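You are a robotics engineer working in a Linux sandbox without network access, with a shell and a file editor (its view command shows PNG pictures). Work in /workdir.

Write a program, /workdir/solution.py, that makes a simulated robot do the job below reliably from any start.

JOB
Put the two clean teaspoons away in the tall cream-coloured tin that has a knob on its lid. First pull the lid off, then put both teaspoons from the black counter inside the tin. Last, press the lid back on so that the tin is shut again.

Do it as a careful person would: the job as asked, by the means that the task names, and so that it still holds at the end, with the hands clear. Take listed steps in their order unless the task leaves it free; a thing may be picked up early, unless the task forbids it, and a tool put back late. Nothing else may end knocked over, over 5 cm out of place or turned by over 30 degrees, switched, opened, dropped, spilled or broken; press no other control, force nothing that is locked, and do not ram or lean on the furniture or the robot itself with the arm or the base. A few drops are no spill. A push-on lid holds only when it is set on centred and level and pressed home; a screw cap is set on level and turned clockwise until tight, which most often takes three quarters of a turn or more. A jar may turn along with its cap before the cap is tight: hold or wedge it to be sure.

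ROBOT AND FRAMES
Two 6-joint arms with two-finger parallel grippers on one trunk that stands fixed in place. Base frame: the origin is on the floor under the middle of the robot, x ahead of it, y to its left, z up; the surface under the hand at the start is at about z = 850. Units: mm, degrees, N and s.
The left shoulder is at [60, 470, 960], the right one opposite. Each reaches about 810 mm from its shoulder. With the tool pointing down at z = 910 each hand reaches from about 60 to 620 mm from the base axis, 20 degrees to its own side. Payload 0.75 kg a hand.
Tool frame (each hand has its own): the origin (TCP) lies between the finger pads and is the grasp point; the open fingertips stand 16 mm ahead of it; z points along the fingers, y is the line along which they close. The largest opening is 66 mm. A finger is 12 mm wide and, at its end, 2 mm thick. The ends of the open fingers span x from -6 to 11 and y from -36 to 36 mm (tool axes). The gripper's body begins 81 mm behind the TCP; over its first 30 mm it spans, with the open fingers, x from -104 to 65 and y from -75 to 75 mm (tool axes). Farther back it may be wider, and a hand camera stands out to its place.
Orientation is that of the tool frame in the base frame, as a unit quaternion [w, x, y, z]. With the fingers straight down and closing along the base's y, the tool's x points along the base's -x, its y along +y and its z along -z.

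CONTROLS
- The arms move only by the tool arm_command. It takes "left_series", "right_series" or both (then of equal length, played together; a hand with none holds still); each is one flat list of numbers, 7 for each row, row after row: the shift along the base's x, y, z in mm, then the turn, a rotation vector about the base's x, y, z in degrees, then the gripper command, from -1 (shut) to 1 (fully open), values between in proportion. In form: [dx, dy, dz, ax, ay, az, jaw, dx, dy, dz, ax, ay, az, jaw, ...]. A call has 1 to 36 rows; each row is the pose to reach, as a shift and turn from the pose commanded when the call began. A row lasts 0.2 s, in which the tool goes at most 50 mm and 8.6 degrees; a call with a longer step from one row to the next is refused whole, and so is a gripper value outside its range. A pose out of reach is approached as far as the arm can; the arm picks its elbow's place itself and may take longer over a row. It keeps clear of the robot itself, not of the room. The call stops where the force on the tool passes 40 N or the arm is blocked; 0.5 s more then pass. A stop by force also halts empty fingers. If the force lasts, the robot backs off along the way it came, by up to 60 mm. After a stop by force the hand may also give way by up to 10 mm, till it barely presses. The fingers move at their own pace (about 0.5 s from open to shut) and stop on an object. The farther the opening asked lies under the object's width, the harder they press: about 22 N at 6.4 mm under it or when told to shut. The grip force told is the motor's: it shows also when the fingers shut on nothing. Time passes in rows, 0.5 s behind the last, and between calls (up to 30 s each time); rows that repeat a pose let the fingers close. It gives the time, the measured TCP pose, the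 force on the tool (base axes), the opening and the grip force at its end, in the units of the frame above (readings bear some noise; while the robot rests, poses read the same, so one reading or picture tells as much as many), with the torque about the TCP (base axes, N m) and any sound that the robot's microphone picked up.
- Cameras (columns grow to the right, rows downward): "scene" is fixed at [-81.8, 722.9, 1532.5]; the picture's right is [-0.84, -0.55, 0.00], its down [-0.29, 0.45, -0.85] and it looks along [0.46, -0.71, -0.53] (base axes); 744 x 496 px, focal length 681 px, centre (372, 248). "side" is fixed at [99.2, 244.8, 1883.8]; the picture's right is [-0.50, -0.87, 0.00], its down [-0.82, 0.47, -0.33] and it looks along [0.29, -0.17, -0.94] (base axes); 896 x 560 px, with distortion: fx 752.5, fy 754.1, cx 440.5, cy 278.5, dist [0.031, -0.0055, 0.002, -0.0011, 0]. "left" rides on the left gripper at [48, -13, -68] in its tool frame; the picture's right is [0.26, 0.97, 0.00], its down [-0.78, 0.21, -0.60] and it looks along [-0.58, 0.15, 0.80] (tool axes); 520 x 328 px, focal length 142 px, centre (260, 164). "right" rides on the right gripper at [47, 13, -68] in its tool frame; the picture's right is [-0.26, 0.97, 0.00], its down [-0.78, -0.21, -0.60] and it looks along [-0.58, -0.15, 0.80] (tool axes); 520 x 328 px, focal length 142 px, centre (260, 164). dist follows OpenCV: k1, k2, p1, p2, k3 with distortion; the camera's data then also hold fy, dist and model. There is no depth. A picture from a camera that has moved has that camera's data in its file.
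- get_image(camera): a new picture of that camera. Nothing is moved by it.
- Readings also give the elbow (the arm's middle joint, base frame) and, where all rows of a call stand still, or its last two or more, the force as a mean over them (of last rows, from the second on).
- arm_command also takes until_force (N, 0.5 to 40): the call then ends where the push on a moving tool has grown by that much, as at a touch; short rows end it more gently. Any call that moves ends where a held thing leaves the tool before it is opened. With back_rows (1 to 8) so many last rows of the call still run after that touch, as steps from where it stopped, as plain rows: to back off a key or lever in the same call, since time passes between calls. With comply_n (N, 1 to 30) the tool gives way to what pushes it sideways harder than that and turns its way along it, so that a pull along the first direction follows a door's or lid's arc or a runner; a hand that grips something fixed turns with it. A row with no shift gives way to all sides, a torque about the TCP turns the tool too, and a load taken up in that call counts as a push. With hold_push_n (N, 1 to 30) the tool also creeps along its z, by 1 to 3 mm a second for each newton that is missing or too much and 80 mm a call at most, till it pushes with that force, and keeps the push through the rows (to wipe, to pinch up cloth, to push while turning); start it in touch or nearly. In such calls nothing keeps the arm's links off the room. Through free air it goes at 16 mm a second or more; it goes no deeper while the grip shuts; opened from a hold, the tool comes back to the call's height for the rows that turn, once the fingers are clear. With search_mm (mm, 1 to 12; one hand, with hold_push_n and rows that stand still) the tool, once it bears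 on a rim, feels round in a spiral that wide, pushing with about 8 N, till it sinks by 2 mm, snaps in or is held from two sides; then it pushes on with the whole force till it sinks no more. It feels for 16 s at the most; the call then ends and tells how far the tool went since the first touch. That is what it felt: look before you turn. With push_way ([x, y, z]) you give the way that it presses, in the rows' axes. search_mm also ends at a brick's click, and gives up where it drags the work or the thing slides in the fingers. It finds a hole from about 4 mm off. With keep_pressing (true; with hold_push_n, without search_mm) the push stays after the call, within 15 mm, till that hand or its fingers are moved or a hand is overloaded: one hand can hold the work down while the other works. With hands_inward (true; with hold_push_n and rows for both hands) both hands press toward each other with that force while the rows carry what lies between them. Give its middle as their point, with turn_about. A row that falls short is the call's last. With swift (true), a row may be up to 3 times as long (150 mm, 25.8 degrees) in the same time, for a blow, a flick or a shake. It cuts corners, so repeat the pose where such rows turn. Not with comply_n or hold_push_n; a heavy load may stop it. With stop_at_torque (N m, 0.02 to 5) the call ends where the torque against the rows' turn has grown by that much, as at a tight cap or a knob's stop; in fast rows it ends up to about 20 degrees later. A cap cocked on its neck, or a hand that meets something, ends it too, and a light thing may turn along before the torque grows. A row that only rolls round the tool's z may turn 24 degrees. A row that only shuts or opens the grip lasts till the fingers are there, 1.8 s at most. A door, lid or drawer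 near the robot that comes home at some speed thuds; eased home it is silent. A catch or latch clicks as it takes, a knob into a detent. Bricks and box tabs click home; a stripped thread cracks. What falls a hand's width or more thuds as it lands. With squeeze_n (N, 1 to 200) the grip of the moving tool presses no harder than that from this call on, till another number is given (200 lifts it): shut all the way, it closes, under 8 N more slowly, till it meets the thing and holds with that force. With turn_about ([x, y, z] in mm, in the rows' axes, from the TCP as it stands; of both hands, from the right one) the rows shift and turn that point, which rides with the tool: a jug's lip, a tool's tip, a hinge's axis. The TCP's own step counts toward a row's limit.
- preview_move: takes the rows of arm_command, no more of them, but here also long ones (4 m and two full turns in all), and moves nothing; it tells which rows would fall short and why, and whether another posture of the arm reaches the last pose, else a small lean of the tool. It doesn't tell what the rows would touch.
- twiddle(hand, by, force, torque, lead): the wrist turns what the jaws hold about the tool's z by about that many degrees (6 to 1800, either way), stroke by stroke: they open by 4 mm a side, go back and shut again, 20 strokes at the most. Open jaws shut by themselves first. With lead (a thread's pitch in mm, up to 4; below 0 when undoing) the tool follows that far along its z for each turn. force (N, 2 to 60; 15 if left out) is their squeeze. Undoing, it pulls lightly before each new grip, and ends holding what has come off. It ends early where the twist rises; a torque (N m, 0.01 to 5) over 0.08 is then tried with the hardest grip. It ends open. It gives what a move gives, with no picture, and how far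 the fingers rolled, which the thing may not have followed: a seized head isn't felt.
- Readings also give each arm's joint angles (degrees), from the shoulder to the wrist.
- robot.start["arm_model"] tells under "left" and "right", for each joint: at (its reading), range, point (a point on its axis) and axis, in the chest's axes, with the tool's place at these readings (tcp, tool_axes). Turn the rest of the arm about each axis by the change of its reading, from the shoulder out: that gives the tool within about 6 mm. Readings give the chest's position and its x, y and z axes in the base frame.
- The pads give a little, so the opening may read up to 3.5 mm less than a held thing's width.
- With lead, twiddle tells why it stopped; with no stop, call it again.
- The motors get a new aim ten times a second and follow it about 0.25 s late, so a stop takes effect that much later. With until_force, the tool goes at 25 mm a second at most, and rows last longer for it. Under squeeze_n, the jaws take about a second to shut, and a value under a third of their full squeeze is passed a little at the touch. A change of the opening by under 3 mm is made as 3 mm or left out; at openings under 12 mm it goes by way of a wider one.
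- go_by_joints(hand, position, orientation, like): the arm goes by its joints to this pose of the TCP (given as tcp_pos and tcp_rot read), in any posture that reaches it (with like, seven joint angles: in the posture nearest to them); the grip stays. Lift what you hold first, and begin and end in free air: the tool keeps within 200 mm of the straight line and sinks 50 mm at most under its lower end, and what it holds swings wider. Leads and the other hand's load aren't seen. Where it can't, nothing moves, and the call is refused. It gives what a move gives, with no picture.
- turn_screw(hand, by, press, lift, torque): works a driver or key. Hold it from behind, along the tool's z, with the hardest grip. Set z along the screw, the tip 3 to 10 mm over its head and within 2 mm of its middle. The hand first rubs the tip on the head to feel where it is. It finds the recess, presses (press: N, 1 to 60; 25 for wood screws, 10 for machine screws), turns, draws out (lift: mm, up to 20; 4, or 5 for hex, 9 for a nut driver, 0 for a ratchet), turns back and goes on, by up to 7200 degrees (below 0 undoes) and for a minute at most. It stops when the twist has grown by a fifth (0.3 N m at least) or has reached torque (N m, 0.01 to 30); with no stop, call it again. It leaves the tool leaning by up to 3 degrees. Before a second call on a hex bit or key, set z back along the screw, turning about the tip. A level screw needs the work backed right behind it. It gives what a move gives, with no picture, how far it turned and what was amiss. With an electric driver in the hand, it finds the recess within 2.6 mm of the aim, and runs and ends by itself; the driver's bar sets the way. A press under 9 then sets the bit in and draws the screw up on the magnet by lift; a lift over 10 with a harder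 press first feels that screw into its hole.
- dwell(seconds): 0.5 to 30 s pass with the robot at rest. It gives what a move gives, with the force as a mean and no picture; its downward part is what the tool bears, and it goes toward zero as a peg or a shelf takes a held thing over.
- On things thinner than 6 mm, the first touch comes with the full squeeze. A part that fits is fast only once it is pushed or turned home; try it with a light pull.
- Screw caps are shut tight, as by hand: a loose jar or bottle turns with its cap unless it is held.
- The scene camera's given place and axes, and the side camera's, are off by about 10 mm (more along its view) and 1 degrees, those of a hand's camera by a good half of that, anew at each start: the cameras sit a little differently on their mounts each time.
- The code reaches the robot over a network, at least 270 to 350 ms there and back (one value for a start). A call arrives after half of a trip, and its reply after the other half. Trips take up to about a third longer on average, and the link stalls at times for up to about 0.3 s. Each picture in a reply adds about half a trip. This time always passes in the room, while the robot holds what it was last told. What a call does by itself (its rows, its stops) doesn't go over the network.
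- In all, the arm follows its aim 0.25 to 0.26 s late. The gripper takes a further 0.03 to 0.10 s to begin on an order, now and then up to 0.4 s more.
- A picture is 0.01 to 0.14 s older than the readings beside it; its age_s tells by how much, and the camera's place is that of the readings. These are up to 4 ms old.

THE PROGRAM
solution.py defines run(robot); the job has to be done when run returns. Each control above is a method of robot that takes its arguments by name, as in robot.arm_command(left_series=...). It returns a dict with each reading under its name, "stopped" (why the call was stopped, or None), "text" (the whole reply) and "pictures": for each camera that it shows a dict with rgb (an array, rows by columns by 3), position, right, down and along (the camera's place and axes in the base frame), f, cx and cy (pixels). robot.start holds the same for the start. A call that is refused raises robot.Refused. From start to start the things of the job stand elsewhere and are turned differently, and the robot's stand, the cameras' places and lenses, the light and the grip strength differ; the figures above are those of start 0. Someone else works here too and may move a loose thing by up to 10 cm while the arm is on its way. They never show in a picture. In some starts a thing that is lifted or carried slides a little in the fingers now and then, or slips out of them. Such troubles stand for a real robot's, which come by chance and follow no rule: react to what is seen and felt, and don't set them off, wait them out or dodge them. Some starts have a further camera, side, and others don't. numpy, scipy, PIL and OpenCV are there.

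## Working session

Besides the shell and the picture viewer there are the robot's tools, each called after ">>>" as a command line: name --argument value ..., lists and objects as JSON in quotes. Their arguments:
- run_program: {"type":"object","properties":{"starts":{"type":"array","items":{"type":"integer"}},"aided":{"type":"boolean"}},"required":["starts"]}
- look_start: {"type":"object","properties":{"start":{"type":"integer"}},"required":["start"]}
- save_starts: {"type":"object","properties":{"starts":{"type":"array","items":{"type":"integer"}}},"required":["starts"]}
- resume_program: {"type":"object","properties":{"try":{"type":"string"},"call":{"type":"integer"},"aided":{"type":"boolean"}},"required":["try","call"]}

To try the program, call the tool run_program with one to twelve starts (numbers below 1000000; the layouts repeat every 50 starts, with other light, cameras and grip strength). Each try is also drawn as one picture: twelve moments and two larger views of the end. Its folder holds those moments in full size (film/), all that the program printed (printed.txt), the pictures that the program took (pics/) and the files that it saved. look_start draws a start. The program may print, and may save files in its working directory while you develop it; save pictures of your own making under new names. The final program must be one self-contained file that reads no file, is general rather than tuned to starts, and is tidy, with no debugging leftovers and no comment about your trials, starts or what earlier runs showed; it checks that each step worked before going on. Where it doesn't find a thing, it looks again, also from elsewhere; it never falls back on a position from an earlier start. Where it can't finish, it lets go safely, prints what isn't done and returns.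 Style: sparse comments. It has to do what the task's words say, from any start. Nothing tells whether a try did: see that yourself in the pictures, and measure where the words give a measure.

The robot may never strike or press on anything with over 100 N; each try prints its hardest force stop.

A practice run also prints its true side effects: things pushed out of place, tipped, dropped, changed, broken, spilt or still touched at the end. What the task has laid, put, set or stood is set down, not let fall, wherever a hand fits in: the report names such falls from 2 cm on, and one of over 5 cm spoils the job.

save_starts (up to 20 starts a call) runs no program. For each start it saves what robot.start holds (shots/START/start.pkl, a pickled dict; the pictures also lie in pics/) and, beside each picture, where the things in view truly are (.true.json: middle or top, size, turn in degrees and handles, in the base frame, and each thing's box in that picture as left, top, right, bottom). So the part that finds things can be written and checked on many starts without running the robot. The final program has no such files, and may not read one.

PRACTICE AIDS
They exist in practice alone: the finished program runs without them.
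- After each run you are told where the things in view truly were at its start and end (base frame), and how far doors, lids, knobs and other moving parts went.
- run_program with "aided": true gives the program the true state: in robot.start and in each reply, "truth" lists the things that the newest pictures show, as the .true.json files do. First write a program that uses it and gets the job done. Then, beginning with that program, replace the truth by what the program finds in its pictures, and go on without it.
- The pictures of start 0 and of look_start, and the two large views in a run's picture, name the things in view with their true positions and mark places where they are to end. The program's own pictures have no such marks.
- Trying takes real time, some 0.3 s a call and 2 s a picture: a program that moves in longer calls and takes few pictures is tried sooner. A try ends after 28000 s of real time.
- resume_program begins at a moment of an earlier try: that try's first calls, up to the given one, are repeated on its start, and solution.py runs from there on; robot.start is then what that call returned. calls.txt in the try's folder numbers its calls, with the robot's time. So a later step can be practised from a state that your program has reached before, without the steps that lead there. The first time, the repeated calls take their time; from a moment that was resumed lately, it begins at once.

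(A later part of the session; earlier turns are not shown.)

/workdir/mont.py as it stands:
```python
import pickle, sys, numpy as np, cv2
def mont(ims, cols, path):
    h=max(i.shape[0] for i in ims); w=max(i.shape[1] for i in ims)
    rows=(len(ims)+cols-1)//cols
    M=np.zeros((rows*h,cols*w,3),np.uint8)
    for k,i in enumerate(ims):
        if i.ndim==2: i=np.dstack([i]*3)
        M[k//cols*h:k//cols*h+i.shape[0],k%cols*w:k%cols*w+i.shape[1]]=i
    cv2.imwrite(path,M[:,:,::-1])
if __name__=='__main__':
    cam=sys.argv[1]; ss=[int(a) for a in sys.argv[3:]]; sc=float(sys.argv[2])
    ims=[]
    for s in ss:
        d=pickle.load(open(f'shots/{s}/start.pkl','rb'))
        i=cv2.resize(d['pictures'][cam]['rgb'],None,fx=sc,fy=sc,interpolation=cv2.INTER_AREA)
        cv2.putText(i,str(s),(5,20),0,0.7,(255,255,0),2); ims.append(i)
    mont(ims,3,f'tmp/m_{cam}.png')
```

>>> run_program --starts '[0,2,4,9,12,17,25,33]' --aided true

```text
start 0: the program ran to its end; ended at 50 s after 37 calls; force stops 0; side effects: none; picture: runs/009_start0/film.png
truly, at the start (base frame, mm): tea canister middle [448.0, -19.0, 917.0], turned -178.0 degrees; teaspoon middle [410.0, 200.0, 857.0], turned -90.0 degrees; teaspoon middle [430.0, -190.0, 857.0], turned -90.0 degrees; lid middle [448.0, -19.0, 993.0], turned -178.0 degrees; can of tomatoes middle [330.0, 0.0, 905.0], turned -90.0 degrees; garlic bulb middle [569.0, 519.0, 877.0], turned -90.0 degrees; ramekin middle [350.0, -360.0, 873.0], turned -90.0 degrees; garlic skin middle [558.0, 516.0, 866.0], turned -90.0 degrees; garlic skin middle [563.0, 505.0, 866.0], turned -90.0 degrees; garlic skin middle [565.0, 526.0, 866.0], turned -90.0 degrees; garlic skin middle [579.0, 507.0, 866.0], turned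 -90.0 degrees
truly, at the end (base frame, mm): tea canister middle [448.0, -19.0, 917.0], turned -178.0 degrees; teaspoon middle [410.0, 200.0, 857.0], turned -90.0 degrees; teaspoon middle [430.0, -190.0, 857.0], turned -90.0 degrees; lid middle [448.0, -19.0, 993.0], turned -178.0 degrees; can of tomatoes middle [330.0, 0.0, 905.0], turned -90.0 degrees; garlic bulb middle [569.0, 519.0, 877.0], turned -90.0 degrees; garlic skin middle [558.0, 516.0, 866.0], turned -90.0 degrees; garlic skin middle [563.0, 505.0, 866.0], turned -90.0 degrees; ramekin middle [350.0, -360.0, 873.0], turned -90.0 degrees; garlic skin middle [565.0, 526.0, 866.0], turned -90.0 degrees; garlic skin middle [579.0, 507.0, 866.0], turned -90.0 degrees; mortar middle [598.0, -412.0, 895.0], turned -90.0 degrees
truly, parts that move: kitchen scale tare button slides from 0 (shut) to 2 (open) mm: -0 at the start, -0 to -0 on the way, -0 at the end
e tilt=60.2 F=[10.9, 4.0, 6.2] w=23.0 q=[ 19.  -16.  109.7  -2.4  26.3   2.8] e=[ 0.3  1.5  0.2 -0.9  0.2  1.2]  
[14] grip t=18.0 p=[ 483.7 -328.  1146.5] err=None tilt=60.2 F=[12.2, 4.4, 6.5] w=65.6 q=[ 19.  -16.  109.6  -2.4  26.3   2.8] e=[ 0.3  1.4  0.2 -0.9  0.2  1.2]  
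[16] go t=21.1 p=[ 329.9  281.1 1125. ] err=[-0.1  1.1 -5. ] tilt=0.5 F=[-9.8, 8.3, -11.1] w=65.9 q=[ 35.   -4.2  82.4   0.  102.3   0.2] e=[-0.2 -0.   1.   0.  -0.5  0.1]  
[18] go t=24.1 p=[ 407.2  259.1 1044.8] err=[-2.8  1.1 -5.2] tilt=0.9 F=[-11.6, 7.2, -5.1] w=65.9 q=[ 31.3   9.8  80.4   0.   90.7 120.6] e=[ 0.1  0.1  0.9 -0.  -0.  -0.6]  
[20]  t=26.5 p=[411.6 258.1 961.6] err=[1.6 0.1 1.6] tilt=0.9 F=[1.5, -1.6, 6.8] w=65.9 q=[ 31.   12.7  92.4   0.2  75.7 120.4] e=[-0.1  0.3 -0.4  0.1  0.5  0. ]  
[22]  t=28.9 p=[ 410.1  259.5 1060.9] err=[0.1 1.5 0.9] tilt=0.2 F=[0.4, 0.4, -7.6] w=65.9 q=[ 31.    9.8  77.3  -0.   93.1 120.5] e=[-0.2  1.9  1.4 -0.1 -0.8 -0.2]  
[23] go t=31.5 p=[ 335.5  378.  1123.3] err=[ 5.5 -2.  -6.7] tilt=1.2 F=[12.3, -5.5, 6.3] w=65.9 q=[ 18.5 -11.2  90.2  -0.1 102.2  -1.5] e=[ 0.1  1.6 -0.3 -0.1 -0.2  0.1]  
[24] go t=34.0 p=[ 330.2 -280.9 1125.5] err=[ 0.2 -0.9 -4.5] tilt=0.6 F=[-10.6, -7.3, -11.0] w=65.6 q=[ 35.1  -4.1  82.2  -0.2 102.5   0.4] e=[-0.   0.1  0.8 -0.2 -0.3  0.3]  
[26] go t=36.4 p=[ 429.2 -134.8 1043.8] err=[-0.8 -2.8 -6.2] tilt=1.4 F=[-18.1, -16.6, -8.9] w=65.6 q=[ 42.2  32.1  46.3   0.  103.1 -47.2] e=[-0.2  0.3  0.7  0.1  0.4  0.5]  
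[28]  t=38.8 p=[ 431.  -133.   961.2] err=[ 1.  -1.   1.2] tilt=1.4 F=[3.6, 2.9, 6.6] w=65.6 q=[ 42.3  31.4  63.3  -0.1  86.8 -47.3] e=[-0.2  0.2 -0.1 -0.1  0.5 -0.4]  
[30]  t=41.1 p=[ 429.4 -132.5 1059.2] err=[-0.6 -0.5 -0.8] tilt=1.4 F=[-20.5, -17.3, -12.5] w=65.6 q=[ 42.4  34.   39.9   0.1 107.5 -47.3] e=[-0.2 -0.2  1.6  0.2 -0.5 -0.3]  
[31] go t=43.2 p=[ 333.4 -378.2 1123.3] err=[ 3.4  1.8 -6.7] tilt=1.6 F=[12.1, 4.7, 9.8] w=65.6 q=[ 18.6 -11.3  90.3   0.  102.6  -2. ] e=[ 0.1  1.5 -0.2  0.   0.3 -0.4]  
[32] go t=45.0 p=[ 378.8 -102.7 1127.8] err=[-0.6 -4.  -8.6] tilt=33.4 F=[-9.3, -11.2, -8.5] w=65.6 q=[49.   3.8 78.7  0.2 64.2 -0.3] e=[-0.3  0.1  0.9  0.2  0.6 -0.3]  
[34]  t=47.3 p=[ 410.2  -61.5 1062.1] err=[-0.9  0.4  1. ] tilt=53.8 F=[2.4, 0.4, 5.6] w=65.6 q=[49.5  5.1 99.  -0.8 22.1  0.6] e=[ 0.1  0.1 -0.1 -0.6  0.7  0.5]  
[36]  t=49.0 p=[ 428.3  -41.6 1038.7] err=[-1.2 -1.1 -1.9] tilt=53.4 F=[-11.2, -10.1, -2.5] w=65.6 q=[49.3 11.3 95.2  0.3 20.3 -0.3] e=[ 0.1  0.1  0.9  0.1  0.8 -0.2]

start 2: the program crashed; ended at 34 s after 26 calls; force stops 0; side effects: none; picture: runs/009_start2/film.png
truly, at the start (base frame, mm): tea canister middle [550.0, 32.0, 917.0], turned 115.0 degrees; teaspoon middle [410.0, 350.0, 857.0], turned -90.0 degrees; teaspoon middle [430.0, -40.0, 857.0], turned -90.0 degrees; can of tomatoes middle [330.0, 150.0, 905.0], turned -90.0 degrees; kitchen scale tare button middle [304.0, -485.0, 869.0], slid to -0.0 (shut 0.0, open 2.0); kitchen scale middle [390.0, -430.0, 859.0], turned -90.0 degrees; lid middle [550.0, 32.0, 993.0], turned 115.0 degrees; ramekin middle [350.0, -210.0, 873.0], turned -90.0 degrees; pestle middle [620.0, -470.0, 869.0], turned -65.0 degrees; mortar middle [598.0, -262.0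, 895.0], turned -90.0 degrees
truly, at the end (base frame, mm): tea canister middle [550.0, 32.0, 917.0], turned 115.0 degrees; teaspoon middle [410.0, 350.0, 857.0], turned -90.0 degrees; teaspoon middle [430.0, -40.0, 857.0], turned -90.0 degrees; ramekin middle [350.0, -210.0, 873.0], turned -90.0 degrees; kitchen scale middle [390.0, -430.0, 859.0], turned -90.0 degrees; can of tomatoes middle [330.0, 150.0, 905.0], turned -90.0 degrees; kitchen scale tare button middle [304.0, -485.0, 869.0], slid to -0.0 (shut 0.0, open 2.0); mortar middle [598.0, -262.0, 895.0], turned -90.0 degrees; lid middle [550.0, 32.0, 993.0], turned 115.0 degrees; pestle middle [620.0, -470.0, 869.0], turned -65.0 degrees; garlic skin middle [563.0, 656.0, 866.0], turned -90.0 degrees; garlic bulb middle [569.0, 669.0, 877.0], turned -90.0 degrees; garlic skin middle [558.0, 667.0, 866.0], turned -90.0 degrees; garlic skin middle [578.0, 657.0, 866.0], turned -90.0 degrees
truly, parts that move: kitchen scale tare button slides from 0 (shut) to 2 (open) mm: -0 at the start, -0 to -0 on the way, -0 at the end
0.7 -1.  -1.4] tilt=61.4 F=[-0.8, -0.7, 7.7] w=66.1 q=[ 18.9 -17.5 109.3  -2.5  26.8   2.6] e=[ 0.1  0.  -0.1 -1.1  0.7  1. ]  
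[10] grip t=13.1 p=[ 479.9 -330.2 1157.3] err=None tilt=61.5 F=[1.9, -1.3, 6.1] w=43.1 q=[ 18.9 -17.4 109.6  -2.4  26.3   2.3] e=[ 0.2  0.1  0.1 -0.9  0.2  0.7]  
[12] grip t=15.2 p=[ 479.6 -330.3 1156.6] err=None tilt=61.5 F=[1.1, -1.2, 6.1] w=23.0 q=[ 18.9 -17.4 109.7  -2.4  26.2   2.3] e=[ 0.2  0.1  0.3 -0.9  0.1  0.7]  
[14] grip t=17.1 p=[ 479.4 -329.9 1156.1] err=None tilt=61.4 F=[0.2, 0.9, 4.4] w=66.1 q=[ 18.9 -17.4 109.7  -1.9  26.3   2.1] e=[ 0.1  0.1  0.3 -0.5  0.2  0.5]  
[16] go t=20.2 p=[ 329.8  281.5 1125.9] err=[-0.2  1.5 -4.1] tilt=0.4 F=[-9.0, 8.2, -10.6] w=65.8 q=[ 35.   -4.3  82.3  -0.1 102.4   0.1] e=[-0.1 -0.1  0.9 -0.1 -0.4  0. ]  
[18] go t=23.0 p=[ 409.8  406.7 1049.8] err=[-0.2 -1.3 -0.2] tilt=0.4 F=[0.9, -0.5, 6.7] w=65.8 q=[10.3 -0.5 92.6 -0.1 88.2 99.9] e=[ 0.3  0.2 -0.2 -0.1  0.4 -0.1]  
[20]  t=25.4 p=[411.1 407.5 962.1] err=[ 1.1 -0.5  2.1] tilt=0.1 F=[0.9, -0.3, 6.6] w=65.8 q=[ 10.1   2.5 106.   -0.   71.5  99.9] e=[ 0.1  0.1 -0.2 -0.1  0.4  0.3]  
[22]  t=27.7 p=[ 408.6  408.  1062.6] err=[-1.4  0.   2.6] tilt=0.4 F=[1.1, -1.4, -7.9] w=65.8 q=[10.1 -1.3 91.1  0.1 89.8 99.9] e=[ 0.1  1.9  1.   0.  -0.2  0.1]  
[23] go t=30.1 p=[ 335.3  379.7 1120.8] err=[ 5.3 -0.3 -9.2] tilt=1.4 F=[11.6, -2.6, 2.9] w=65.8 q=[ 18.1 -11.3  90.8   0.1 101.9  -1.3] e=[-0.3  1.5  0.3  0.1 -0.4  0.3]  
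[24] go t=32.6 p=[ 330.3 -281.2 1125.6] err=[ 0.3 -1.2 -4.4] tilt=0.5 F=[-9.4, -8.1, -11.5] w=66.1 q=[ 35.1  -4.1  82.3  -0.2 102.4   0.4] e=[-0.1  0.   0.8 -0.2 -0.4  0.3]  
Traceback (most recent call last):
  File "solution.py", line 111, in run
    a.go([g[0], g[1], 1050], tool(90, 0)); w.img(h, "spoon")
    ~~~~^^^^^^^^^^^^^^^^^^^^^^^^^^^^^^^^^
  File "solution.py", line 73, in go
    s.w.upd(s.w.r.go_by_joints(hand=s.h, position=[float(v) for v in p], orientation=quat(R)), tag)
            ~~~~~~~~~~~~~~~~~~^^^^^^^^^^^^^^^^^^^^^^^^^^^^^^^^^^^^^^^^^^^^^^^^^^^^^^^^^^^^^^^
Refused: it found no way there; nothing moved

start 4: the program crashed; ended at 34 s after 26 calls; force stops 0; side effects: none; picture: runs/009_start4/film.png
truly, at the start (base frame, mm): tea canister middle [637.0, 126.0, 917.0], turned 70.0 degrees; teaspoon middle [510.0, 200.0, 857.0], turned -90.0 degrees; teaspoon middle [530.0, -190.0, 857.0], turned -90.0 degrees; ramekin middle [450.0, -360.0, 873.0], turned -90.0 degrees; kitchen scale tare button middle [404.0, -635.0, 869.0], slid to -0.0 (shut 0.0, open 2.0); can of tomatoes middle [430.0, 0.0, 905.0], turned -90.0 degrees; kitchen scale middle [490.0, -580.0, 859.0], turned -90.0 degrees; lid middle [637.0, 126.0, 993.0], turned 70.0 degrees
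truly, at the end (base frame, mm): tea canister middle [637.0, 126.0, 917.0], turned 70.0 degrees; teaspoon middle [510.0, 200.0, 857.0], turned -90.0 degrees; teaspoon middle [530.0, -190.0, 857.0], turned -90.0 degrees; ramekin middle [450.0, -360.0, 873.0], turned -90.0 degrees; can of tomatoes middle [430.0, 0.0, 905.0], turned -90.0 degrees; lid middle [637.0, 126.0, 993.0], turned 70.0 degrees; kitchen scale middle [490.0, -580.0, 859.0], turned -90.0 degrees; garlic skin middle [658.0, 517.0, 866.0], turned -90.0 degrees; kitchen scale tare button middle [404.0, -635.0, 869.0], slid to -0.0 (shut 0.0, open 2.0)
truly, parts that move: kitchen scale tare button slides from 0 (shut) to 2 (open) mm: -0 at the start, -0 to -0 on the way, -0 at the end
.6 F=[0.5, -1.1, 6.9] w=66.0 q=[ 18.5 -17.4 109.5  -1.3  26.3   1.4] e=[-0.2  0.1  0.   0.1  0.2 -0.2]  
[10] grip t=13.4 p=[ 480.3 -331.  1157.1] err=None tilt=61.5 F=[1.6, -1.5, 6.8] w=43.0 q=[ 18.7 -17.3 109.5  -1.8  26.4   1.8] e=[-0.1  0.2  0.1 -0.4  0.3  0.2]  
[12] grip t=15.4 p=[ 480.1 -331.  1156.4] err=None tilt=61.3 F=[1.0, -1.1, 3.1] w=23.0 q=[ 18.6 -17.3 109.6  -1.7  26.5   1.9] e=[-0.1  0.2  0.1 -0.2  0.4  0.3]  
[14] grip t=17.3 p=[ 480.1 -330.7 1155.8] err=None tilt=61.3 F=[-3.5, -3.2, -1.8] w=66.0 q=[ 18.6 -17.3 109.7  -1.4  26.3   1.7] e=[-0.1  0.2  0.2  0.   0.2  0.1]  
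[16] go t=20.5 p=[ 330.   281.4 1125.9] err=[ 0.   1.4 -4.1] tilt=0.3 F=[-11.4, 8.7, -10.3] w=65.9 q=[ 34.9  -4.3  82.3   0.1 102.3   0.4] e=[-0.3 -0.1  0.9  0.1 -0.5  0.3]  
[18] go t=23.5 p=[ 508.3  256.9 1044.1] err=[-1.7 -1.1 -5.9] tilt=0.7 F=[-23.7, 11.4, -11.8] w=65.9 q=[ 25.4  30.7  48.6   0.  101.5 115.1] e=[ 0.2  0.1  1.  -0.  -0.4 -0.1]  
[20]  t=26.0 p=[511.1 257.3 961.3] err=[ 1.1 -0.7  1.3] tilt=0.5 F=[2.3, -1.5, 6.1] w=65.9 q=[ 25.3  30.   65.5  -0.   84.9 115.1] e=[ 0.2  0.2 -0.3 -0.   0.3  0.4]  
[22]  t=28.4 p=[ 510.1  259.  1058.2] err=[ 0.1  1.  -1.8] tilt=0.3 F=[-24.7, 11.5, -11.7] w=65.9 q=[ 25.2  31.4  44.5  -0.1 104.4 115.1] e=[ 0.  -0.3  1.9 -0.1 -0.9  0.1]  
[23] go t=30.9 p=[ 334.   377.7 1122.5] err=[ 4.  -2.3 -7.5] tilt=1.8 F=[13.9, -5.7, 9.7] w=65.9 q=[ 18.7 -11.1  90.3  -0.1 102.6  -1.1] e=[ 0.2  1.7 -0.2 -0.1  0.2  0.5]  
[24] go t=33.5 p=[ 330.  -281.5 1124.9] err=[ 0.  -1.5 -5.1] tilt=0.4 F=[-9.7, -8.5, -11.7] w=66.0 q=[ 35.   -4.3  82.5  -0.1 102.2   0.2] e=[-0.1 -0.1  1.1 -0.1 -0.6  0.1]  
Traceback (most recent call last):
  File "solution.py", line 111, in run
    a.go([g[0], g[1], 1050], tool(90, 0)); w.img(h, "spoon")
    ~~~~^^^^^^^^^^^^^^^^^^^^^^^^^^^^^^^^^
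  File "solution.py", line 73, in go
    s.w.upd(s.w.r.go_by_joints(hand=s.h, position=[float(v) for v in p], orientation=quat(R)), tag)
            ~~~~~~~~~~~~~~~~~~^^^^^^^^^^^^^^^^^^^^^^^^^^^^^^^^^^^^^^^^^^^^^^^^^^^^^^^^^^^^^^^
Refused: it found no way there; nothing moved

start 9: the program crashed; ended at 36 s after 26 calls; force stops 0; side effects: none; picture: runs/009_start9/film.png
truly, at the start (base frame, mm): tea canister middle [594.0, 109.0, 917.0], turned 13.0 degrees; teaspoon middle [460.0, 200.0, 857.0], turned -90.0 degrees; teaspoon middle [480.0, -190.0, 857.0], turned -90.0 degrees; can of tomatoes middle [380.0, 0.0, 905.0], turned -90.0 degrees; ramekin middle [400.0, -360.0, 873.0], turned -90.0 degrees; lid middle [594.0, 109.0, 993.0], turned 13.0 degrees
truly, at the end (base frame, mm): tea canister middle [594.0, 109.0, 917.0], turned 13.0 degrees; teaspoon middle [460.0, 200.0, 857.0], turned -90.0 degrees; teaspoon middle [480.0, -190.0, 857.0], turned -90.0 degrees; ramekin middle [400.0, -360.0, 873.0], turned -90.0 degrees; can of tomatoes middle [380.0, 0.0, 905.0], turned -90.0 degrees; lid middle [594.0, 109.0, 993.0], turned 13.0 degrees; kitchen scale middle [440.0, -580.0, 859.0], turned -90.0 degrees; mortar middle [648.0, -412.0, 895.0], turned -90.0 degrees; kitchen scale tare button middle [354.0, -635.0, 869.0], slid to -0.0 (shut 0.0, open 2.0)
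truly, parts that move: kitchen scale tare button slides from 0 (shut) to 2 (open) mm: -0 at the start, -0 to -0 on the way, -0 at the end
3] tilt=59.9 F=[13.4, 4.7, 7.6] w=66.0 q=[ 18.9 -15.9 109.3  -1.3  26.7   1.9] e=[ 0.2  1.6 -0.1  0.1  0.6  0.4]  
[10] grip t=13.6 p=[ 484.6 -327.7 1146.8] err=None tilt=60.1 F=[13.8, 4.4, 5.7] w=43.0 q=[ 18.7 -15.9 109.4  -1.1  26.5   1.4] e=[ 0.   1.6 -0.1  0.3  0.4 -0.1]  
[12] grip t=15.5 p=[ 484.6 -328.5 1146.8] err=None tilt=60.1 F=[9.1, 1.9, 0.1] w=22.9 q=[ 18.8 -15.9 109.4  -1.7  26.4   1.7] e=[ 0.1  1.6 -0.  -0.3  0.3  0.2]  
[14] grip t=18.6 p=[ 484.4 -328.6 1146.7] err=None tilt=60.1 F=[1.6, 1.0, 0.7] w=66.0 q=[ 18.8 -16.  109.5  -1.7  26.4   1.7] e=[ 0.1  1.5  0.  -0.3  0.3  0.2]  
[16] go t=21.7 p=[ 329.8  281.5 1126.1] err=[-0.2  1.5 -3.9] tilt=0.4 F=[-10.2, 7.7, -10.4] w=65.8 q=[ 34.9  -4.3  82.3  -0.  102.4   0.1] e=[-0.2 -0.1  0.9 -0.  -0.4  0. ]  
[18] go t=24.9 p=[ 456.6  258.6 1044.9] err=[-3.4  0.6 -5.1] tilt=1.1 F=[-15.6, 8.5, -5.7] w=65.8 q=[ 28.1  18.9  67.2  -0.   94.9 117.9] e=[ 0.2 -0.   1.  -0.1  0.1  0. ]  
[20]  t=27.4 p=[460.6 258.1 961.8] err=[0.6 0.1 1.8] tilt=0.9 F=[2.0, -1.1, 5.1] w=65.8 q=[ 27.8  20.7  80.4   0.1  79.7 117.6] e=[-0.   0.1 -0.1  0.1  0.4 -0.1]  
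[22]  t=29.9 p=[ 459.9  257.6 1057.4] err=[-0.1 -0.4 -2.6] tilt=0.7 F=[-16.6, 5.8, -9.1] w=65.8 q=[ 27.9  19.7  63.6   0.1  97.4 117.8] e=[ 0.1  0.   1.5  0.  -0.8 -0. ]  
[23] go t=32.5 p=[ 335.2  377.8 1121.9] err=[ 5.2 -2.2 -8.1] tilt=1.3 F=[12.8, -5.3, 6.7] w=65.8 q=[ 18.5 -11.2  90.5   0.1 102.   -1.6] e=[ 0.   1.6  0.   0.1 -0.3  0. ]  
[24] go t=35.1 p=[ 329.6 -281.7 1125.8] err=[-0.4 -1.7 -4.2] tilt=0.6 F=[-11.0, -8.2, -12.1] w=66.0 q=[ 34.9  -4.2  82.2  -0.  102.6   0.2] e=[-0.2 -0.   0.8 -0.  -0.2  0.2]  
Traceback (most recent call last):
  File "solution.py", line 111, in run
    a.go([g[0], g[1], 1050], tool(90, 0)); w.img(h, "spoon")
    ~~~~^^^^^^^^^^^^^^^^^^^^^^^^^^^^^^^^^
  File "solution.py", line 73, in go
    s.w.upd(s.w.r.go_by_joints(hand=s.h, position=[float(v) for v in p], orientation=quat(R)), tag)
            ~~~~~~~~~~~~~~~~~~^^^^^^^^^^^^^^^^^^^^^^^^^^^^^^^^^^^^^^^^^^^^^^^^^^^^^^^^^^^^^^^
Refused: it found no way there; nothing moved

start 12: the program crashed; ended at 36 s after 26 calls; force stops 0; side effects: none; picture: runs/009_start12/film.png
truly, at the start (base frame, mm): tea canister middle [606.0, -121.0, 917.0], turned 161.0 degrees; teaspoon middle [460.0, 200.0, 857.0], turned -90.0 degrees; teaspoon middle [480.0, -190.0, 857.0], turned -90.0 degrees; can of tomatoes middle [380.0, 0.0, 905.0], turned -90.0 degrees; lid middle [606.0, -121.0, 993.0], turned 161.0 degrees; ramekin middle [400.0, -360.0, 873.0], turned -90.0 degrees; garlic bulb middle [619.0, 519.0, 877.0], turned -90.0 degrees; garlic skin middle [608.0, 517.0, 866.0], turned -90.0 degrees; garlic skin middle [613.0, 506.0, 866.0], turned -90.0 degrees; garlic skin middle [628.0, 507.0, 866.0], turned -90.0 degrees
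truly, at the end (base frame, mm): tea canister middle [606.0, -121.0, 917.0], turned 161.0 degrees; teaspoon middle [460.0, 200.0, 857.0], turned -90.0 degrees; teaspoon middle [480.0, -190.0, 857.0], turned -90.0 degrees; ramekin middle [400.0, -360.0, 873.0], turned -90.0 degrees; lid middle [606.0, -121.0, 993.0], turned 161.0 degrees; can of tomatoes middle [380.0, 0.0, 905.0], turned -90.0 degrees; garlic skin middle [608.0, 517.0, 866.0], turned -90.0 degrees; garlic bulb middle [619.0, 519.0, 877.0], turned -90.0 degrees; garlic skin middle [613.0, 506.0, 866.0], turned -90.0 degrees; kitchen scale middle [440.0, -580.0, 859.0], turned -90.0 degrees; garlic skin middle [628.0, 507.0, 866.0], turned -90.0 degrees; mortar middle [648.0, -412.0, 895.0], turned -90.0 degrees; garlic skin middle [629.0, 524.0, 866.0], turned -90.0 degrees; kitchen scale tare button middle [354.0, -635.0, 869.0], slid to -0.0 (shut 0.0, open 2.0)
truly, parts that move: kitchen scale tare button slides from 0 (shut) to 2 (open) mm: -0 at the start, -0 to -0 on the way, -0 at the end
tilt=59.7 F=[11.2, 4.7, 6.2] w=65.9 q=[ 19.1 -15.8 109.3  -2.   26.9   2.5] e=[ 0.4  1.7 -0.2 -0.6  0.8  0.9]  
[10] grip t=14.3 p=[ 483.9 -327.5 1146. ] err=None tilt=59.7 F=[8.6, 4.6, 2.6] w=42.9 q=[ 18.9 -15.9 109.3  -1.7  26.9   1.9] e=[ 0.2  1.6 -0.1 -0.3  0.8  0.3]  
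[12] grip t=16.3 p=[ 483.9 -327.6 1146.2] err=None tilt=59.8 F=[10.5, 4.8, 5.6] w=23.0 q=[ 18.9 -15.9 109.4  -1.9  26.8   2.1] e=[ 0.2  1.6 -0.1 -0.4  0.7  0.6]  
[14] grip t=18.5 p=[ 483.9 -327.7 1146.4] err=None tilt=59.9 F=[11.5, 5.2, 5.2] w=65.7 q=[ 18.9 -15.9 109.4  -1.9  26.7   2.2] e=[ 0.2  1.6 -0.1 -0.4  0.6  0.6]  
[16] go t=21.6 p=[ 330.1  281.9 1125.4] err=[ 0.1  1.9 -4.6] tilt=0.4 F=[-10.3, 8.6, -10.6] w=65.9 q=[ 34.9  -4.3  82.5  -0.  102.3   0.1] e=[-0.3 -0.1  1.1 -0.  -0.6  0. ]  
[18] go t=24.8 p=[ 456.3  258.2 1044.5] err=[-3.7  0.2 -5.5] tilt=1.3 F=[-16.1, 8.5, -6.3] w=65.9 q=[ 28.1  19.1  67.   -0.   95.2 117.6] e=[ 0.2  0.2  0.8 -0.   0.3 -0.3]  
[20]  t=27.1 p=[460.6 257.3 961.4] err=[ 0.6 -0.7  1.4] tilt=1.2 F=[2.8, -1.4, 6.0] w=65.9 q=[ 28.   21.   80.    0.   80.1 117.6] e=[ 0.1  0.2 -0.2 -0.   0.4  0.3]  
[22]  t=29.6 p=[ 459.9  257.6 1059.4] err=[-0.1 -0.4 -0.6] tilt=0.8 F=[-17.5, 8.7, -8.3] w=65.9 q=[ 28.   19.9  63.    0.   98.  117.6] e=[ 0.2 -0.1  1.3 -0.  -0.7  0.2]  
[23] go t=32.1 p=[ 335.3  377.7 1121.9] err=[ 5.3 -2.3 -8.1] tilt=1.4 F=[12.3, -6.3, 6.2] w=65.9 q=[ 18.5 -11.1  90.4  -0.  102.2  -1.1] e=[ 0.1  1.7 -0.1 -0.  -0.2  0.5]  
[24] go t=34.7 p=[ 330.4 -281.1 1125.6] err=[ 0.4 -1.1 -4.4] tilt=0.4 F=[-9.3, -8.0, -10.9] w=65.7 q=[ 34.9  -4.2  82.3  -0.  102.3   0.3] e=[-0.2 -0.   0.9 -0.  -0.5  0.3]  
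Traceback (most recent call last):
  File "solution.py", line 111, in run
    a.go([g[0], g[1], 1050], tool(90, 0)); w.img(h, "spoon")
    ~~~~^^^^^^^^^^^^^^^^^^^^^^^^^^^^^^^^^
  File "solution.py", line 73, in go
    s.w.upd(s.w.r.go_by_joints(hand=s.h, position=[float(v) for v in p], orientation=quat(R)), tag)
            ~~~~~~~~~~~~~~~~~~^^^^^^^^^^^^^^^^^^^^^^^^^^^^^^^^^^^^^^^^^^^^^^^^^^^^^^^^^^^^^^^
Refused: it found no way there; nothing moved

start 17: the program crashed; ended at 33 s after 26 calls; force stops 0; side effects: none; picture: runs/009_start17/film.png
truly, at the start (base frame, mm): tea canister middle [645.0, 152.0, 917.0], turned -150.0 degrees; teaspoon middle [460.0, 250.0, 857.0], turned -90.0 degrees; teaspoon middle [480.0, -140.0, 857.0], turned -90.0 degrees; kitchen scale tare button middle [354.0, -585.0, 869.0], slid to -0.0 (shut 0.0, open 2.0); kitchen scale middle [440.0, -530.0, 859.0], turned -90.0 degrees; ramekin middle [400.0, -310.0, 873.0], turned -90.0 degrees; mortar middle [648.0, -362.0, 895.0], turned -90.0 degrees
truly, at the end (base frame, mm): tea canister middle [645.0, 152.0, 917.0], turned -150.0 degrees; teaspoon middle [460.0, 250.0, 857.0], turned -90.0 degrees; teaspoon middle [480.0, -140.0, 857.0], turned -90.0 degrees; ramekin middle [400.0, -310.0, 873.0], turned -90.0 degrees; kitchen scale middle [440.0, -530.0, 859.0], turned -90.0 degrees; can of tomatoes middle [380.0, 50.0, 905.0], turned -90.0 degrees; kitchen scale tare button middle [354.0, -585.0, 869.0], slid to -0.0 (shut 0.0, open 2.0); mortar middle [648.0, -362.0, 895.0], turned -90.0 degrees; lid middle [645.0, 152.0, 993.0], turned -150.0 degrees
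truly, parts that move: kitchen scale tare button slides from 0 (shut) to 2 (open) mm: -0 at the start, -0 to -0 on the way, -0 at the end
ilt=61.3 F=[1.0, -1.5, 6.1] w=66.0 q=[ 18.5 -17.4 109.4  -1.   26.8   1.2] e=[-0.2  0.  -0.1  0.4  0.7 -0.4]  
[10] grip t=12.8 p=[ 479.8 -331.1 1157.2] err=None tilt=61.5 F=[1.3, -1.3, 6.2] w=43.0 q=[ 18.4 -17.4 109.6  -0.7  26.3   0.9] e=[-0.3  0.1  0.2  0.7  0.2 -0.7]  
[12] grip t=14.7 p=[ 479.8 -331.3 1156.7] err=None tilt=61.4 F=[-1.7, -1.8, 0.8] w=23.0 q=[ 18.6 -17.4 109.6  -1.5  26.5   1.4] e=[-0.1  0.1  0.2 -0.   0.4 -0.2]  
[14] grip t=16.8 p=[ 480.2 -331.2 1156.9] err=None tilt=61.6 F=[1.6, -1.4, 6.2] w=66.0 q=[ 18.6 -17.4 109.7  -1.6  26.2   1.8] e=[-0.1  0.1  0.3 -0.2  0.1  0.2]  
[16] go t=19.7 p=[ 329.   281.2 1125.2] err=[-1.   1.2 -4.8] tilt=0.6 F=[-11.0, 8.9, -12.0] w=66.0 q=[ 35.1  -4.2  82.4  -0.  102.5   0.4] e=[-0.  -0.1  1.  -0.  -0.3  0.3]  
[18] go t=22.6 p=[ 457.3  307.5 1044. ] err=[-2.7 -0.5 -6. ] tilt=1.1 F=[-17.9, 6.7, -8.9] w=66.0 q=[ 22.3  14.6  73.8  -0.   92.7 111.7] e=[ 0.2  0.3  0.8 -0.1  0.  -0.3]  
[20]  t=25.0 p=[461.1 306.4 962.3] err=[ 1.1 -1.6  2.3] tilt=0.8 F=[4.7, -2.0, 6.7] w=66.0 q=[ 22.2  16.8  86.2  -0.1  77.7 111.9] e=[ 0.3  0.2 -0.4 -0.1  0.5  0.4]  
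[22]  t=27.3 p=[ 459.3  307.8 1060. ] err=[-0.7 -0.2  0. ] tilt=0.6 F=[-18.3, 7.4, -9.1] w=66.0 q=[ 22.1  14.8  70.4   0.   95.4 111.7] e=[ 0.1 -0.1  1.2 -0.  -0.4  0.1]  
[23] go t=29.7 p=[ 334.7  377.3 1123.2] err=[ 4.7 -2.7 -6.8] tilt=1.2 F=[13.1, -4.7, 8.1] w=66.0 q=[ 18.7 -11.3  90.3  -0.1 102.2  -1.4] e=[ 0.2  1.5 -0.1 -0.1 -0.2  0.2]  
[24] go t=32.2 p=[ 330.4 -281.5 1125.5] err=[ 0.4 -1.5 -4.5] tilt=0.4 F=[-8.9, -7.6, -9.5] w=66.0 q=[ 34.9  -4.2  82.3  -0.  102.3   0. ] e=[-0.2 -0.   0.9 -0.  -0.5 -0.1]  
Traceback (most recent call last):
  File "solution.py", line 111, in run
    a.go([g[0], g[1], 1050], tool(90, 0)); w.img(h, "spoon")
    ~~~~^^^^^^^^^^^^^^^^^^^^^^^^^^^^^^^^^
  File "solution.py", line 73, in go
    s.w.upd(s.w.r.go_by_joints(hand=s.h, position=[float(v) for v in p], orientation=quat(R)), tag)
            ~~~~~~~~~~~~~~~~~~^^^^^^^^^^^^^^^^^^^^^^^^^^^^^^^^^^^^^^^^^^^^^^^^^^^^^^^^^^^^^^^
Refused: it found no way there; nothing moved

start 25: the program crashed; ended at 35 s after 26 calls; force stops 0; side effects: none; picture: runs/009_start25/film.png
truly, at the start (base frame, mm): tea canister middle [570.0, -145.0, 917.0], turned 10.0 degrees; teaspoon middle [460.0, 200.0, 857.0], turned -90.0 degrees; teaspoon middle [480.0, -190.0, 857.0], turned -90.0 degrees; lid middle [570.0, -145.0, 993.0], turned 10.0 degrees; can of tomatoes middle [380.0, 0.0, 905.0], turned -90.0 degrees; ramekin middle [400.0, -360.0, 873.0], turned -90.0 degrees; garlic bulb middle [619.0, 519.0, 877.0], turned -90.0 degrees; garlic skin middle [608.0, 517.0, 866.0], turned -90.0 degrees; garlic skin middle [613.0, 506.0, 866.0], turned -90.0 degrees; garlic skin middle [628.0, 507.0, 866.0], turned -90.0 degrees
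truly, at the end (base frame, mm): tea canister middle [570.0, -145.0, 917.0], turned 10.0 degrees; teaspoon middle [460.0, 200.0, 857.0], turned -90.0 degrees; teaspoon middle [480.0, -190.0, 857.0], turned -90.0 degrees; ramekin middle [400.0, -360.0, 873.0], turned -90.0 degrees; lid middle [570.0, -145.0, 993.0], turned 10.0 degrees; can of tomatoes middle [380.0, 0.0, 905.0], turned -90.0 degrees; garlic bulb middle [619.0, 519.0, 877.0], turned -90.0 degrees; garlic skin middle [613.0, 506.0, 866.0], turned -90.0 degrees; kitchen scale middle [440.0, -580.0, 859.0], turned -90.0 degrees; mortar middle [648.0, -412.0, 895.0], turned -90.0 degrees; garlic skin middle [628.0, 507.0, 866.0], turned -90.0 degrees; kitchen scale tare button middle [354.0, -635.0, 869.0], slid to -0.0 (shut 0.0, open 2.0)
truly, parts that move: kitchen scale tare button slides from 0 (shut) to 2 (open) mm: -0 at the start, -0 to -0 on the way, -0 at the end
t=60.0 F=[11.6, 4.7, 5.4] w=65.9 q=[ 18.7 -15.8 109.3  -0.4  26.6   0.6] e=[-0.   1.7 -0.1  1.   0.4 -1. ]  
[10] grip t=13.4 p=[ 484.4 -328.1 1145.8] err=None tilt=59.9 F=[8.3, 2.7, -1.0] w=43.0 q=[ 18.8 -15.8 109.4  -1.5  26.6   1.6] e=[ 0.1  1.7 -0.  -0.   0.5  0. ]  
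[12] grip t=15.3 p=[ 484.2 -327.9 1146.4] err=None tilt=60.1 F=[12.9, 6.2, 5.9] w=23.1 q=[ 18.7 -15.9 109.5  -1.1  26.4   1.4] e=[ 0.   1.6  0.1  0.3  0.3 -0.1]  
[14] grip t=18.2 p=[ 483.8 -327.4 1146.2] err=None tilt=60.1 F=[0.1, 1.1, 2.1] w=65.5 q=[ 18.8 -16.  109.6  -0.8  26.3   1.4] e=[ 0.   1.5  0.2  0.6  0.2 -0.2]  
[16] go t=21.3 p=[ 330.2  282.  1124.9] err=[ 0.2  2.  -5.1] tilt=0.7 F=[-11.0, 8.7, -13.5] w=65.9 q=[ 34.9  -4.1  82.4  -0.2 102.5   0.2] e=[-0.2  0.   1.  -0.2 -0.3  0.1]  
[18] go t=24.3 p=[ 456.9  258.1 1044.1] err=[-3.1  0.1 -5.9] tilt=1.0 F=[-16.0, 7.6, -6.4] w=65.9 q=[ 28.1  19.   67.3   0.1  94.7 117.6] e=[ 0.1  0.   1.1  0.1 -0.1 -0.3]  
[20]  t=26.8 p=[461.6 257.9 962. ] err=[ 1.6 -0.1  2. ] tilt=0.6 F=[3.0, -2.6, 6.8] w=65.9 q=[ 27.9  20.7  80.4  -0.   79.5 117.5] e=[ 0.1  0.1 -0.2 -0.1  0.2  0.2]  
[22]  t=29.1 p=[ 460.1  258.1 1057.4] err=[ 0.1  0.1 -2.6] tilt=0.5 F=[-18.2, 11.3, -10.2] w=65.9 q=[ 27.9  19.5  63.9   0.   97.  117.5] e=[-0.1  0.   1.5 -0.  -0.8 -0. ]  
[23] go t=31.6 p=[ 335.1  376.9 1123. ] err=[ 5.1 -3.1 -7. ] tilt=1.2 F=[12.9, -5.6, 8.1] w=65.9 q=[ 18.7 -11.2  90.3  -0.1 102.1  -1.4] e=[ 0.3  1.6 -0.2 -0.1 -0.2  0.3]  
[24] go t=34.2 p=[ 330.  -281.6 1126. ] err=[ 0.  -1.6 -4. ] tilt=0.5 F=[-10.1, -7.7, -10.1] w=65.5 q=[ 35.   -4.2  82.2  -0.1 102.5   0.3] e=[-0.2 -0.   0.8 -0.1 -0.3  0.3]  
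Traceback (most recent call last):
  File "solution.py", line 111, in run
    a.go([g[0], g[1], 1050], tool(90, 0)); w.img(h, "spoon")
    ~~~~^^^^^^^^^^^^^^^^^^^^^^^^^^^^^^^^^
  File "solution.py", line 73, in go
    s.w.upd(s.w.r.go_by_joints(hand=s.h, position=[float(v) for v in p], orientation=quat(R)), tag)
            ~~~~~~~~~~~~~~~~~~^^^^^^^^^^^^^^^^^^^^^^^^^^^^^^^^^^^^^^^^^^^^^^^^^^^^^^^^^^^^^^^
Refused: it found no way there; nothing moved

start 33: the program crashed; ended at 35 s after 26 calls; force stops 0; side effects: none; picture: runs/009_start33/film.png
truly, at the start (base frame, mm): tea canister middle [657.0, -155.0, 917.0], turned 98.0 degrees; teaspoon middle [510.0, 150.0, 857.0], turned -90.0 degrees; teaspoon middle [530.0, -240.0, 857.0], turned -90.0 degrees; can of tomatoes middle [430.0, -50.0, 905.0], turned -90.0 degrees; lid middle [657.0, -155.0, 993.0], turned 98.0 degrees; ramekin middle [450.0, -410.0, 873.0], turned -90.0 degrees
truly, at the end (base frame, mm): tea canister middle [657.0, -155.0, 917.0], turned 98.0 degrees; teaspoon middle [510.0, 150.0, 857.0], turned -90.0 degrees; teaspoon middle [530.0, -240.0, 857.0], turned -90.0 degrees; ramekin middle [450.0, -410.0, 873.0], turned -90.0 degrees; can of tomatoes middle [430.0, -50.0, 905.0], turned -90.0 degrees; lid middle [657.0, -155.0, 993.0], turned 98.0 degrees; garlic skin middle [658.0, 466.0, 866.0], turned -90.0 degrees; garlic bulb middle [669.0, 469.0, 877.0], turned -90.0 degrees; garlic skin middle [663.0, 455.0, 866.0], turned -90.0 degrees; garlic skin middle [665.0, 476.0, 866.0], turned -90.0 degrees; garlic skin middle [679.0, 457.0, 866.0], turned -90.0 degrees; garlic skin middle [679.0, 474.0, 866.0], turned -90.0 degrees
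.0 F=[11.2, 4.5, 4.6] w=66.1 q=[ 18.8 -15.9 109.4  -0.7  26.6   1.1] e=[ 0.   1.6 -0.1  0.7  0.5 -0.5]  
[10] grip t=13.0 p=[ 483.7 -327.8 1145.8] err=None tilt=60.3 F=[11.6, 4.8, 6.7] w=42.9 q=[ 18.7 -16.1 109.9  -0.9  25.9   1. ] e=[ 0.   1.4  0.4  0.6 -0.2 -0.6]  
[12] grip t=14.9 p=[ 483.5 -330.  1144.8] err=None tilt=59.9 F=[2.7, -0.5, -6.1] w=23.2 q=[ 18.7 -16.1 109.9  -1.8  26.5   1.8] e=[-0.1  1.4  0.4 -0.3  0.4  0.2]  
[14] grip t=17.9 p=[ 483.5 -330.  1145. ] err=None tilt=59.9 F=[1.6, -1.3, 1.4] w=66.1 q=[ 18.8 -16.1 109.9  -2.4  26.4   2.5] e=[ 0.1  1.4  0.4 -1.   0.3  0.9]  
[16] go t=20.9 p=[ 329.6  281.4 1125.7] err=[-0.4  1.4 -4.3] tilt=0.7 F=[-11.5, 8.6, -12.3] w=66.1 q=[ 35.1  -4.1  82.2  -0.2 102.6   0.3] e=[-0.1  0.   0.8 -0.2 -0.2  0.2]  
[18] go t=23.9 p=[ 507.6  208.6 1043.4] err=[-2.4  0.6 -6.6] tilt=1.2 F=[-27.2, 15.8, -11.2] w=66.1 q=[ 30.3  39.1  33.9  -0.  108.2 120.1] e=[ 0.1 -0.2  1.7 -0.1 -0.3 -0.1]  
[20]  t=26.1 p=[511.8 207.7 962.7] err=[ 1.8 -0.3  2.7] tilt=0.8 F=[4.6, -3.1, 6.4] w=66.1 q=[ 30.1  36.2  54.7   0.1  90.  120. ] e=[-0.   0.3 -0.7  0.   0.5 -0.1]  
[22]  t=28.4 p=[ 511.4  207.7 1059.1] err=[ 1.4 -0.3 -0.9] tilt=0.5 F=[-23.9, 13.9, -10.7] w=66.1 q=[ 30.1  43.5  22.5   0.2 114.5 120. ] e=[-0.1  0.   1.3  0.1 -0.8 -0.2]  
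[23] go t=31.0 p=[ 334.5  377.4 1123.2] err=[ 4.5 -2.6 -6.8] tilt=1.5 F=[13.4, -6.6, 10.0] w=66.1 q=[ 18.7 -11.1  90.2  -0.1 102.5  -1.3] e=[ 0.3  1.7 -0.3 -0.1  0.2  0.3]  
[24] go t=33.5 p=[ 330.2 -281.7 1125.7] err=[ 0.2 -1.7 -4.3] tilt=0.5 F=[-9.4, -7.4, -10.0] w=66.1 q=[ 34.8  -4.2  82.3   0.1 102.4   0.1] e=[-0.3 -0.   0.9  0.1 -0.4  0. ]  
Traceback (most recent call last):
  File "solution.py", line 111, in run
    a.go([g[0], g[1], 1050], tool(90, 0)); w.img(h, "spoon")
    ~~~~^^^^^^^^^^^^^^^^^^^^^^^^^^^^^^^^^
  File "solution.py", line 73, in go
    s.w.upd(s.w.r.go_by_joints(hand=s.h, position=[float(v) for v in p], orientation=quat(R)), tag)
            ~~~~~~~~~~~~~~~~~~^^^^^^^^^^^^^^^^^^^^^^^^^^^^^^^^^^^^^^^^^^^^^^^^^^^^^^^^^^^^^^^
Refused: it found no way there; nothing moved
```

```bash
cd /workdir; ls runs/009_start0/pics/*.png | xargs -n1 basename | tr '\n' ' '; python3 - <<'E'
import cv2, numpy as np, glob
from mont import mont
ims=[]
for s in (0,4,33):
    fs=sorted(glob.glob(f'runs/009_start{s}/pics/*left.png'))
    for f in fs[4:7]:
        i=cv2.imread(f)[:,:,::-1]; ims.append((255*(i/255.)**.75).astype(np.uint8))
mont(ims,3,'tmp/s.png')
E
```

```text
000_left.png 000_right.png 000_scene.png 000_side.png 002_left.png 004_left.png 007_left.png 011_right.png 013_right.png 015_right.png 018_scene.png 020_left.png 023_left.png 025_left.png 030_right.png 032_right.png 035_right.png 040_right.png 042_right.png 045_right.png 
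```

View /workdir/tmp/s.png

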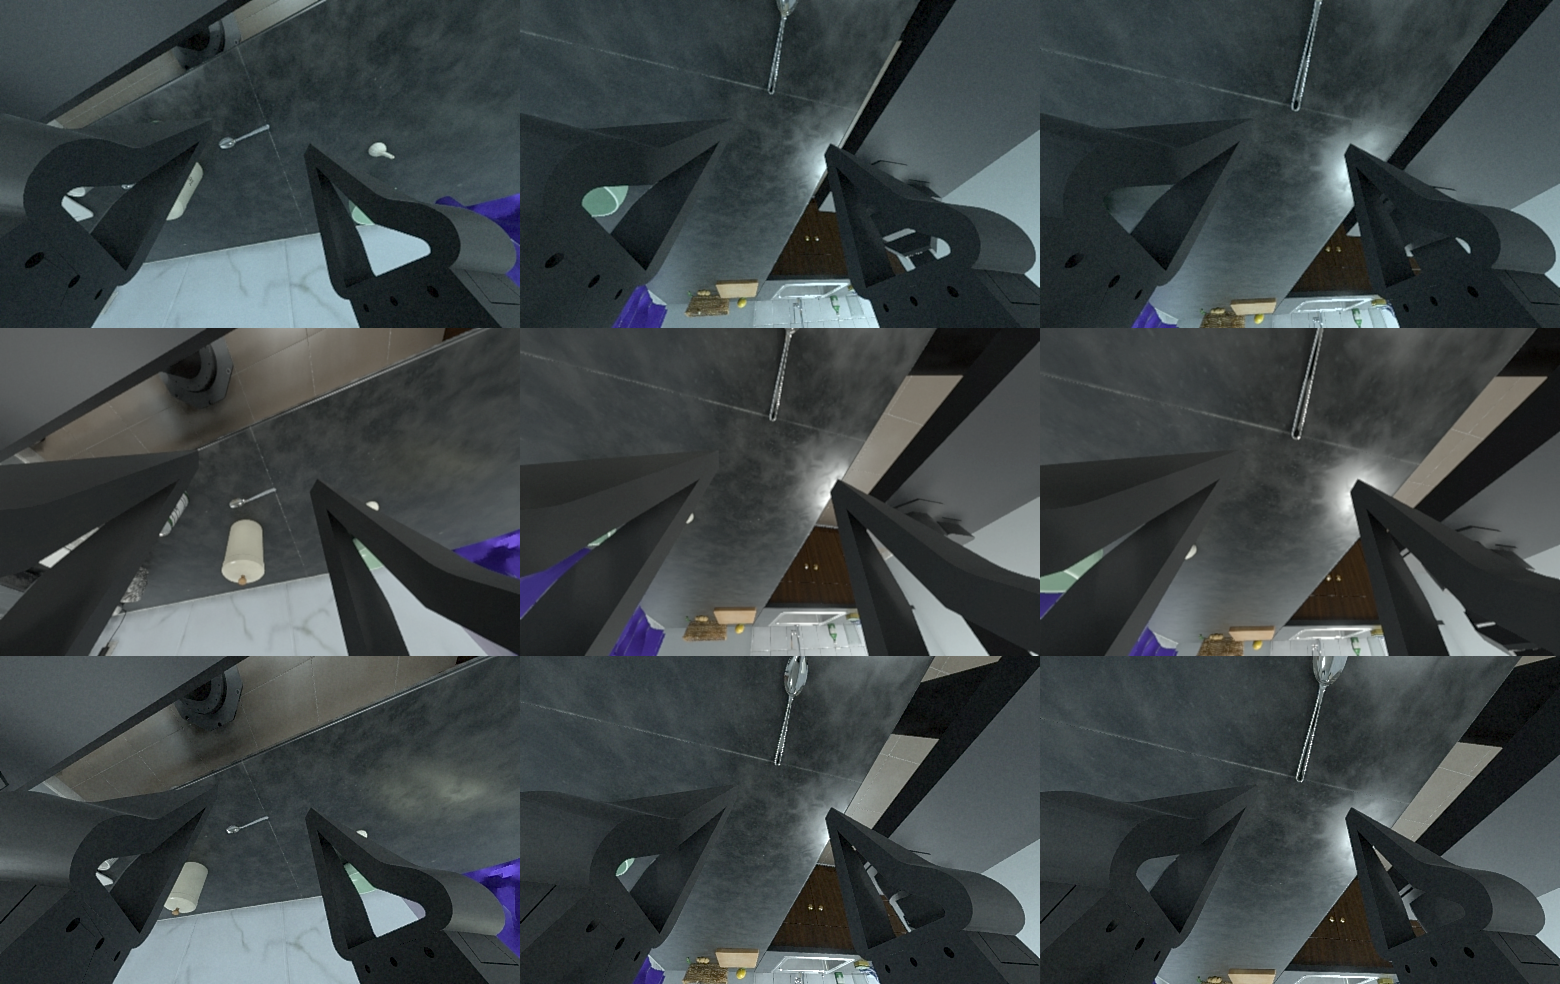

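```bash
cd /workdir; cat > dev/common.py <<'E'
import pickle, json, glob, math, os, sys
import numpy as np, cv2
from scipy.spatial.transform import Rotation as Rot
np.set_printoptions(suppress=True, precision=1, linewidth=200)
def qR(q): w,x,y,z=q; return Rot.from_quat([x,y,z,w]).as_matrix()
def start(s): return pickle.load(open(f'/workdir/shots/{s}/start.pkl','rb'))
def loadpic(f):
    p=json.load(open(f[:-4]+'.json')); p={k:(np.array(v) if isinstance(v,list) else v) for k,v in p.items()}
    p['rgb']=np.ascontiguousarray(cv2.imread(f)[:,:,::-1]); return p
def truth(s):
    th={}
    for f in glob.glob(f'/workdir/shots/{s%50}/pics/*.true.json'):
        for t in json.load(open(f))['things']:
            if 'centre' in t: th[(t['name'],tuple(t['centre']))]=t
    return list(th.values())
def mount(d,h):
    p=d['pictures'][h]; R=qR(d[h+'_tcp_rot']); t=np.array(d[h+'_tcp_pos'])
    return R.T@(p['position']-t), R.T@np.column_stack([p['right'],p['down'],p['along']])
E
python3 - <<'E'
import sys; sys.path.insert(0,'dev')
from common import *
M=[]
for s in range(50):
    d=start(s); o=[]
    for h in('left','right'):
        t,R=mount(d,h); o+=[*t,*(R[:,2]*100),d['pictures'][h]['f']]
    M.append(o)
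    if s<8: print(s,np.array(o),d['pictures']['left']['rgb'].shape,[k for k in d['pictures']['left'] if k in('dist','fy')], d['pictures']['scene']['rgb'].shape, d['pictures']['side']['rgb'].shape)
M=np.array(M); print(M.min(0)); print(M.max(0))
print({(k,start(s)['pictures'][k]['rgb'].shape,'dist' in start(s)['pictures'][k],start(s)['pictures'][k].get('model')) for s in range(50) for k in('left','right','scene','side')})
E
```

```text
0 [ 48.2 -12.7 -68.5 -57.8  15.4  80.1 142.1  46.4  12.9 -68.1 -57.8 -15.3  80.2 142.1] (328, 520, 3) [] (496, 744, 3) (560, 896, 3)
1 [ 47.4 -12.2 -68.1 -57.9  15.4  80.1 142.1  47.9  11.8 -68.3 -57.9 -15.4  80.1 142.1] (328, 520, 3) [] (496, 744, 3) (560, 896, 3)
2 [ 47.1 -12.1 -68.4 -57.9  15.3  80.1 142.1  48.7  11.7 -68.1 -57.9 -15.3  80.1 142.1] (328, 520, 3) [] (496, 744, 3) (560, 896, 3)
3 [ 47.  -13.2 -68.7 -57.9  15.1  80.1 142.1  48.2  13.3 -67.9 -57.8 -15.5  80.1 142.1] (328, 520, 3) [] (496, 744, 3) (560, 896, 3)
4 [ 46.8 -12.8 -68.4 -57.7  15.2  80.3 142.1  48.8  12.8 -68.2 -57.7 -15.4  80.2 142.1] (328, 520, 3) [] (496, 744, 3) (560, 896, 3)
5 [ 47.2 -12.3 -68.4 -57.7  15.3  80.2 142.1  47.8  11.6 -68.  -57.7 -15.2  80.3 142.1] (328, 520, 3) [] (496, 744, 3) (560, 896, 3)
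6 [ 48.4 -12.5 -68.6 -57.9  15.   80.2 142.1  46.7  12.  -68.1 -57.7 -15.4  80.2 142.1] (328, 520, 3) [] (496, 744, 3) (560, 896, 3)
7 [ 47.9 -13.2 -68.4 -57.8  15.3  80.1 142.1  46.7  13.  -68.3 -57.9 -15.2  80.1 142.1] (328, 520, 3) [] (496, 744, 3) (560, 896, 3)
[ 44.6 -13.5 -68.7 -57.9  15.   80.1 142.1  46.4  11.3 -68.4 -58.1 -15.5  80.  142.1]
[ 49.5 -11.8 -64.9 -57.5  15.5  80.4 142.1  48.9  13.6 -66.7 -57.5 -15.1  80.3 142.1]
{('scene', (496, 744, 3), False, None), ('right', (328, 520, 3), False, None), ('side', (560, 896, 3), True, 'radial'), ('left', (328, 520, 3), False, None)}
```

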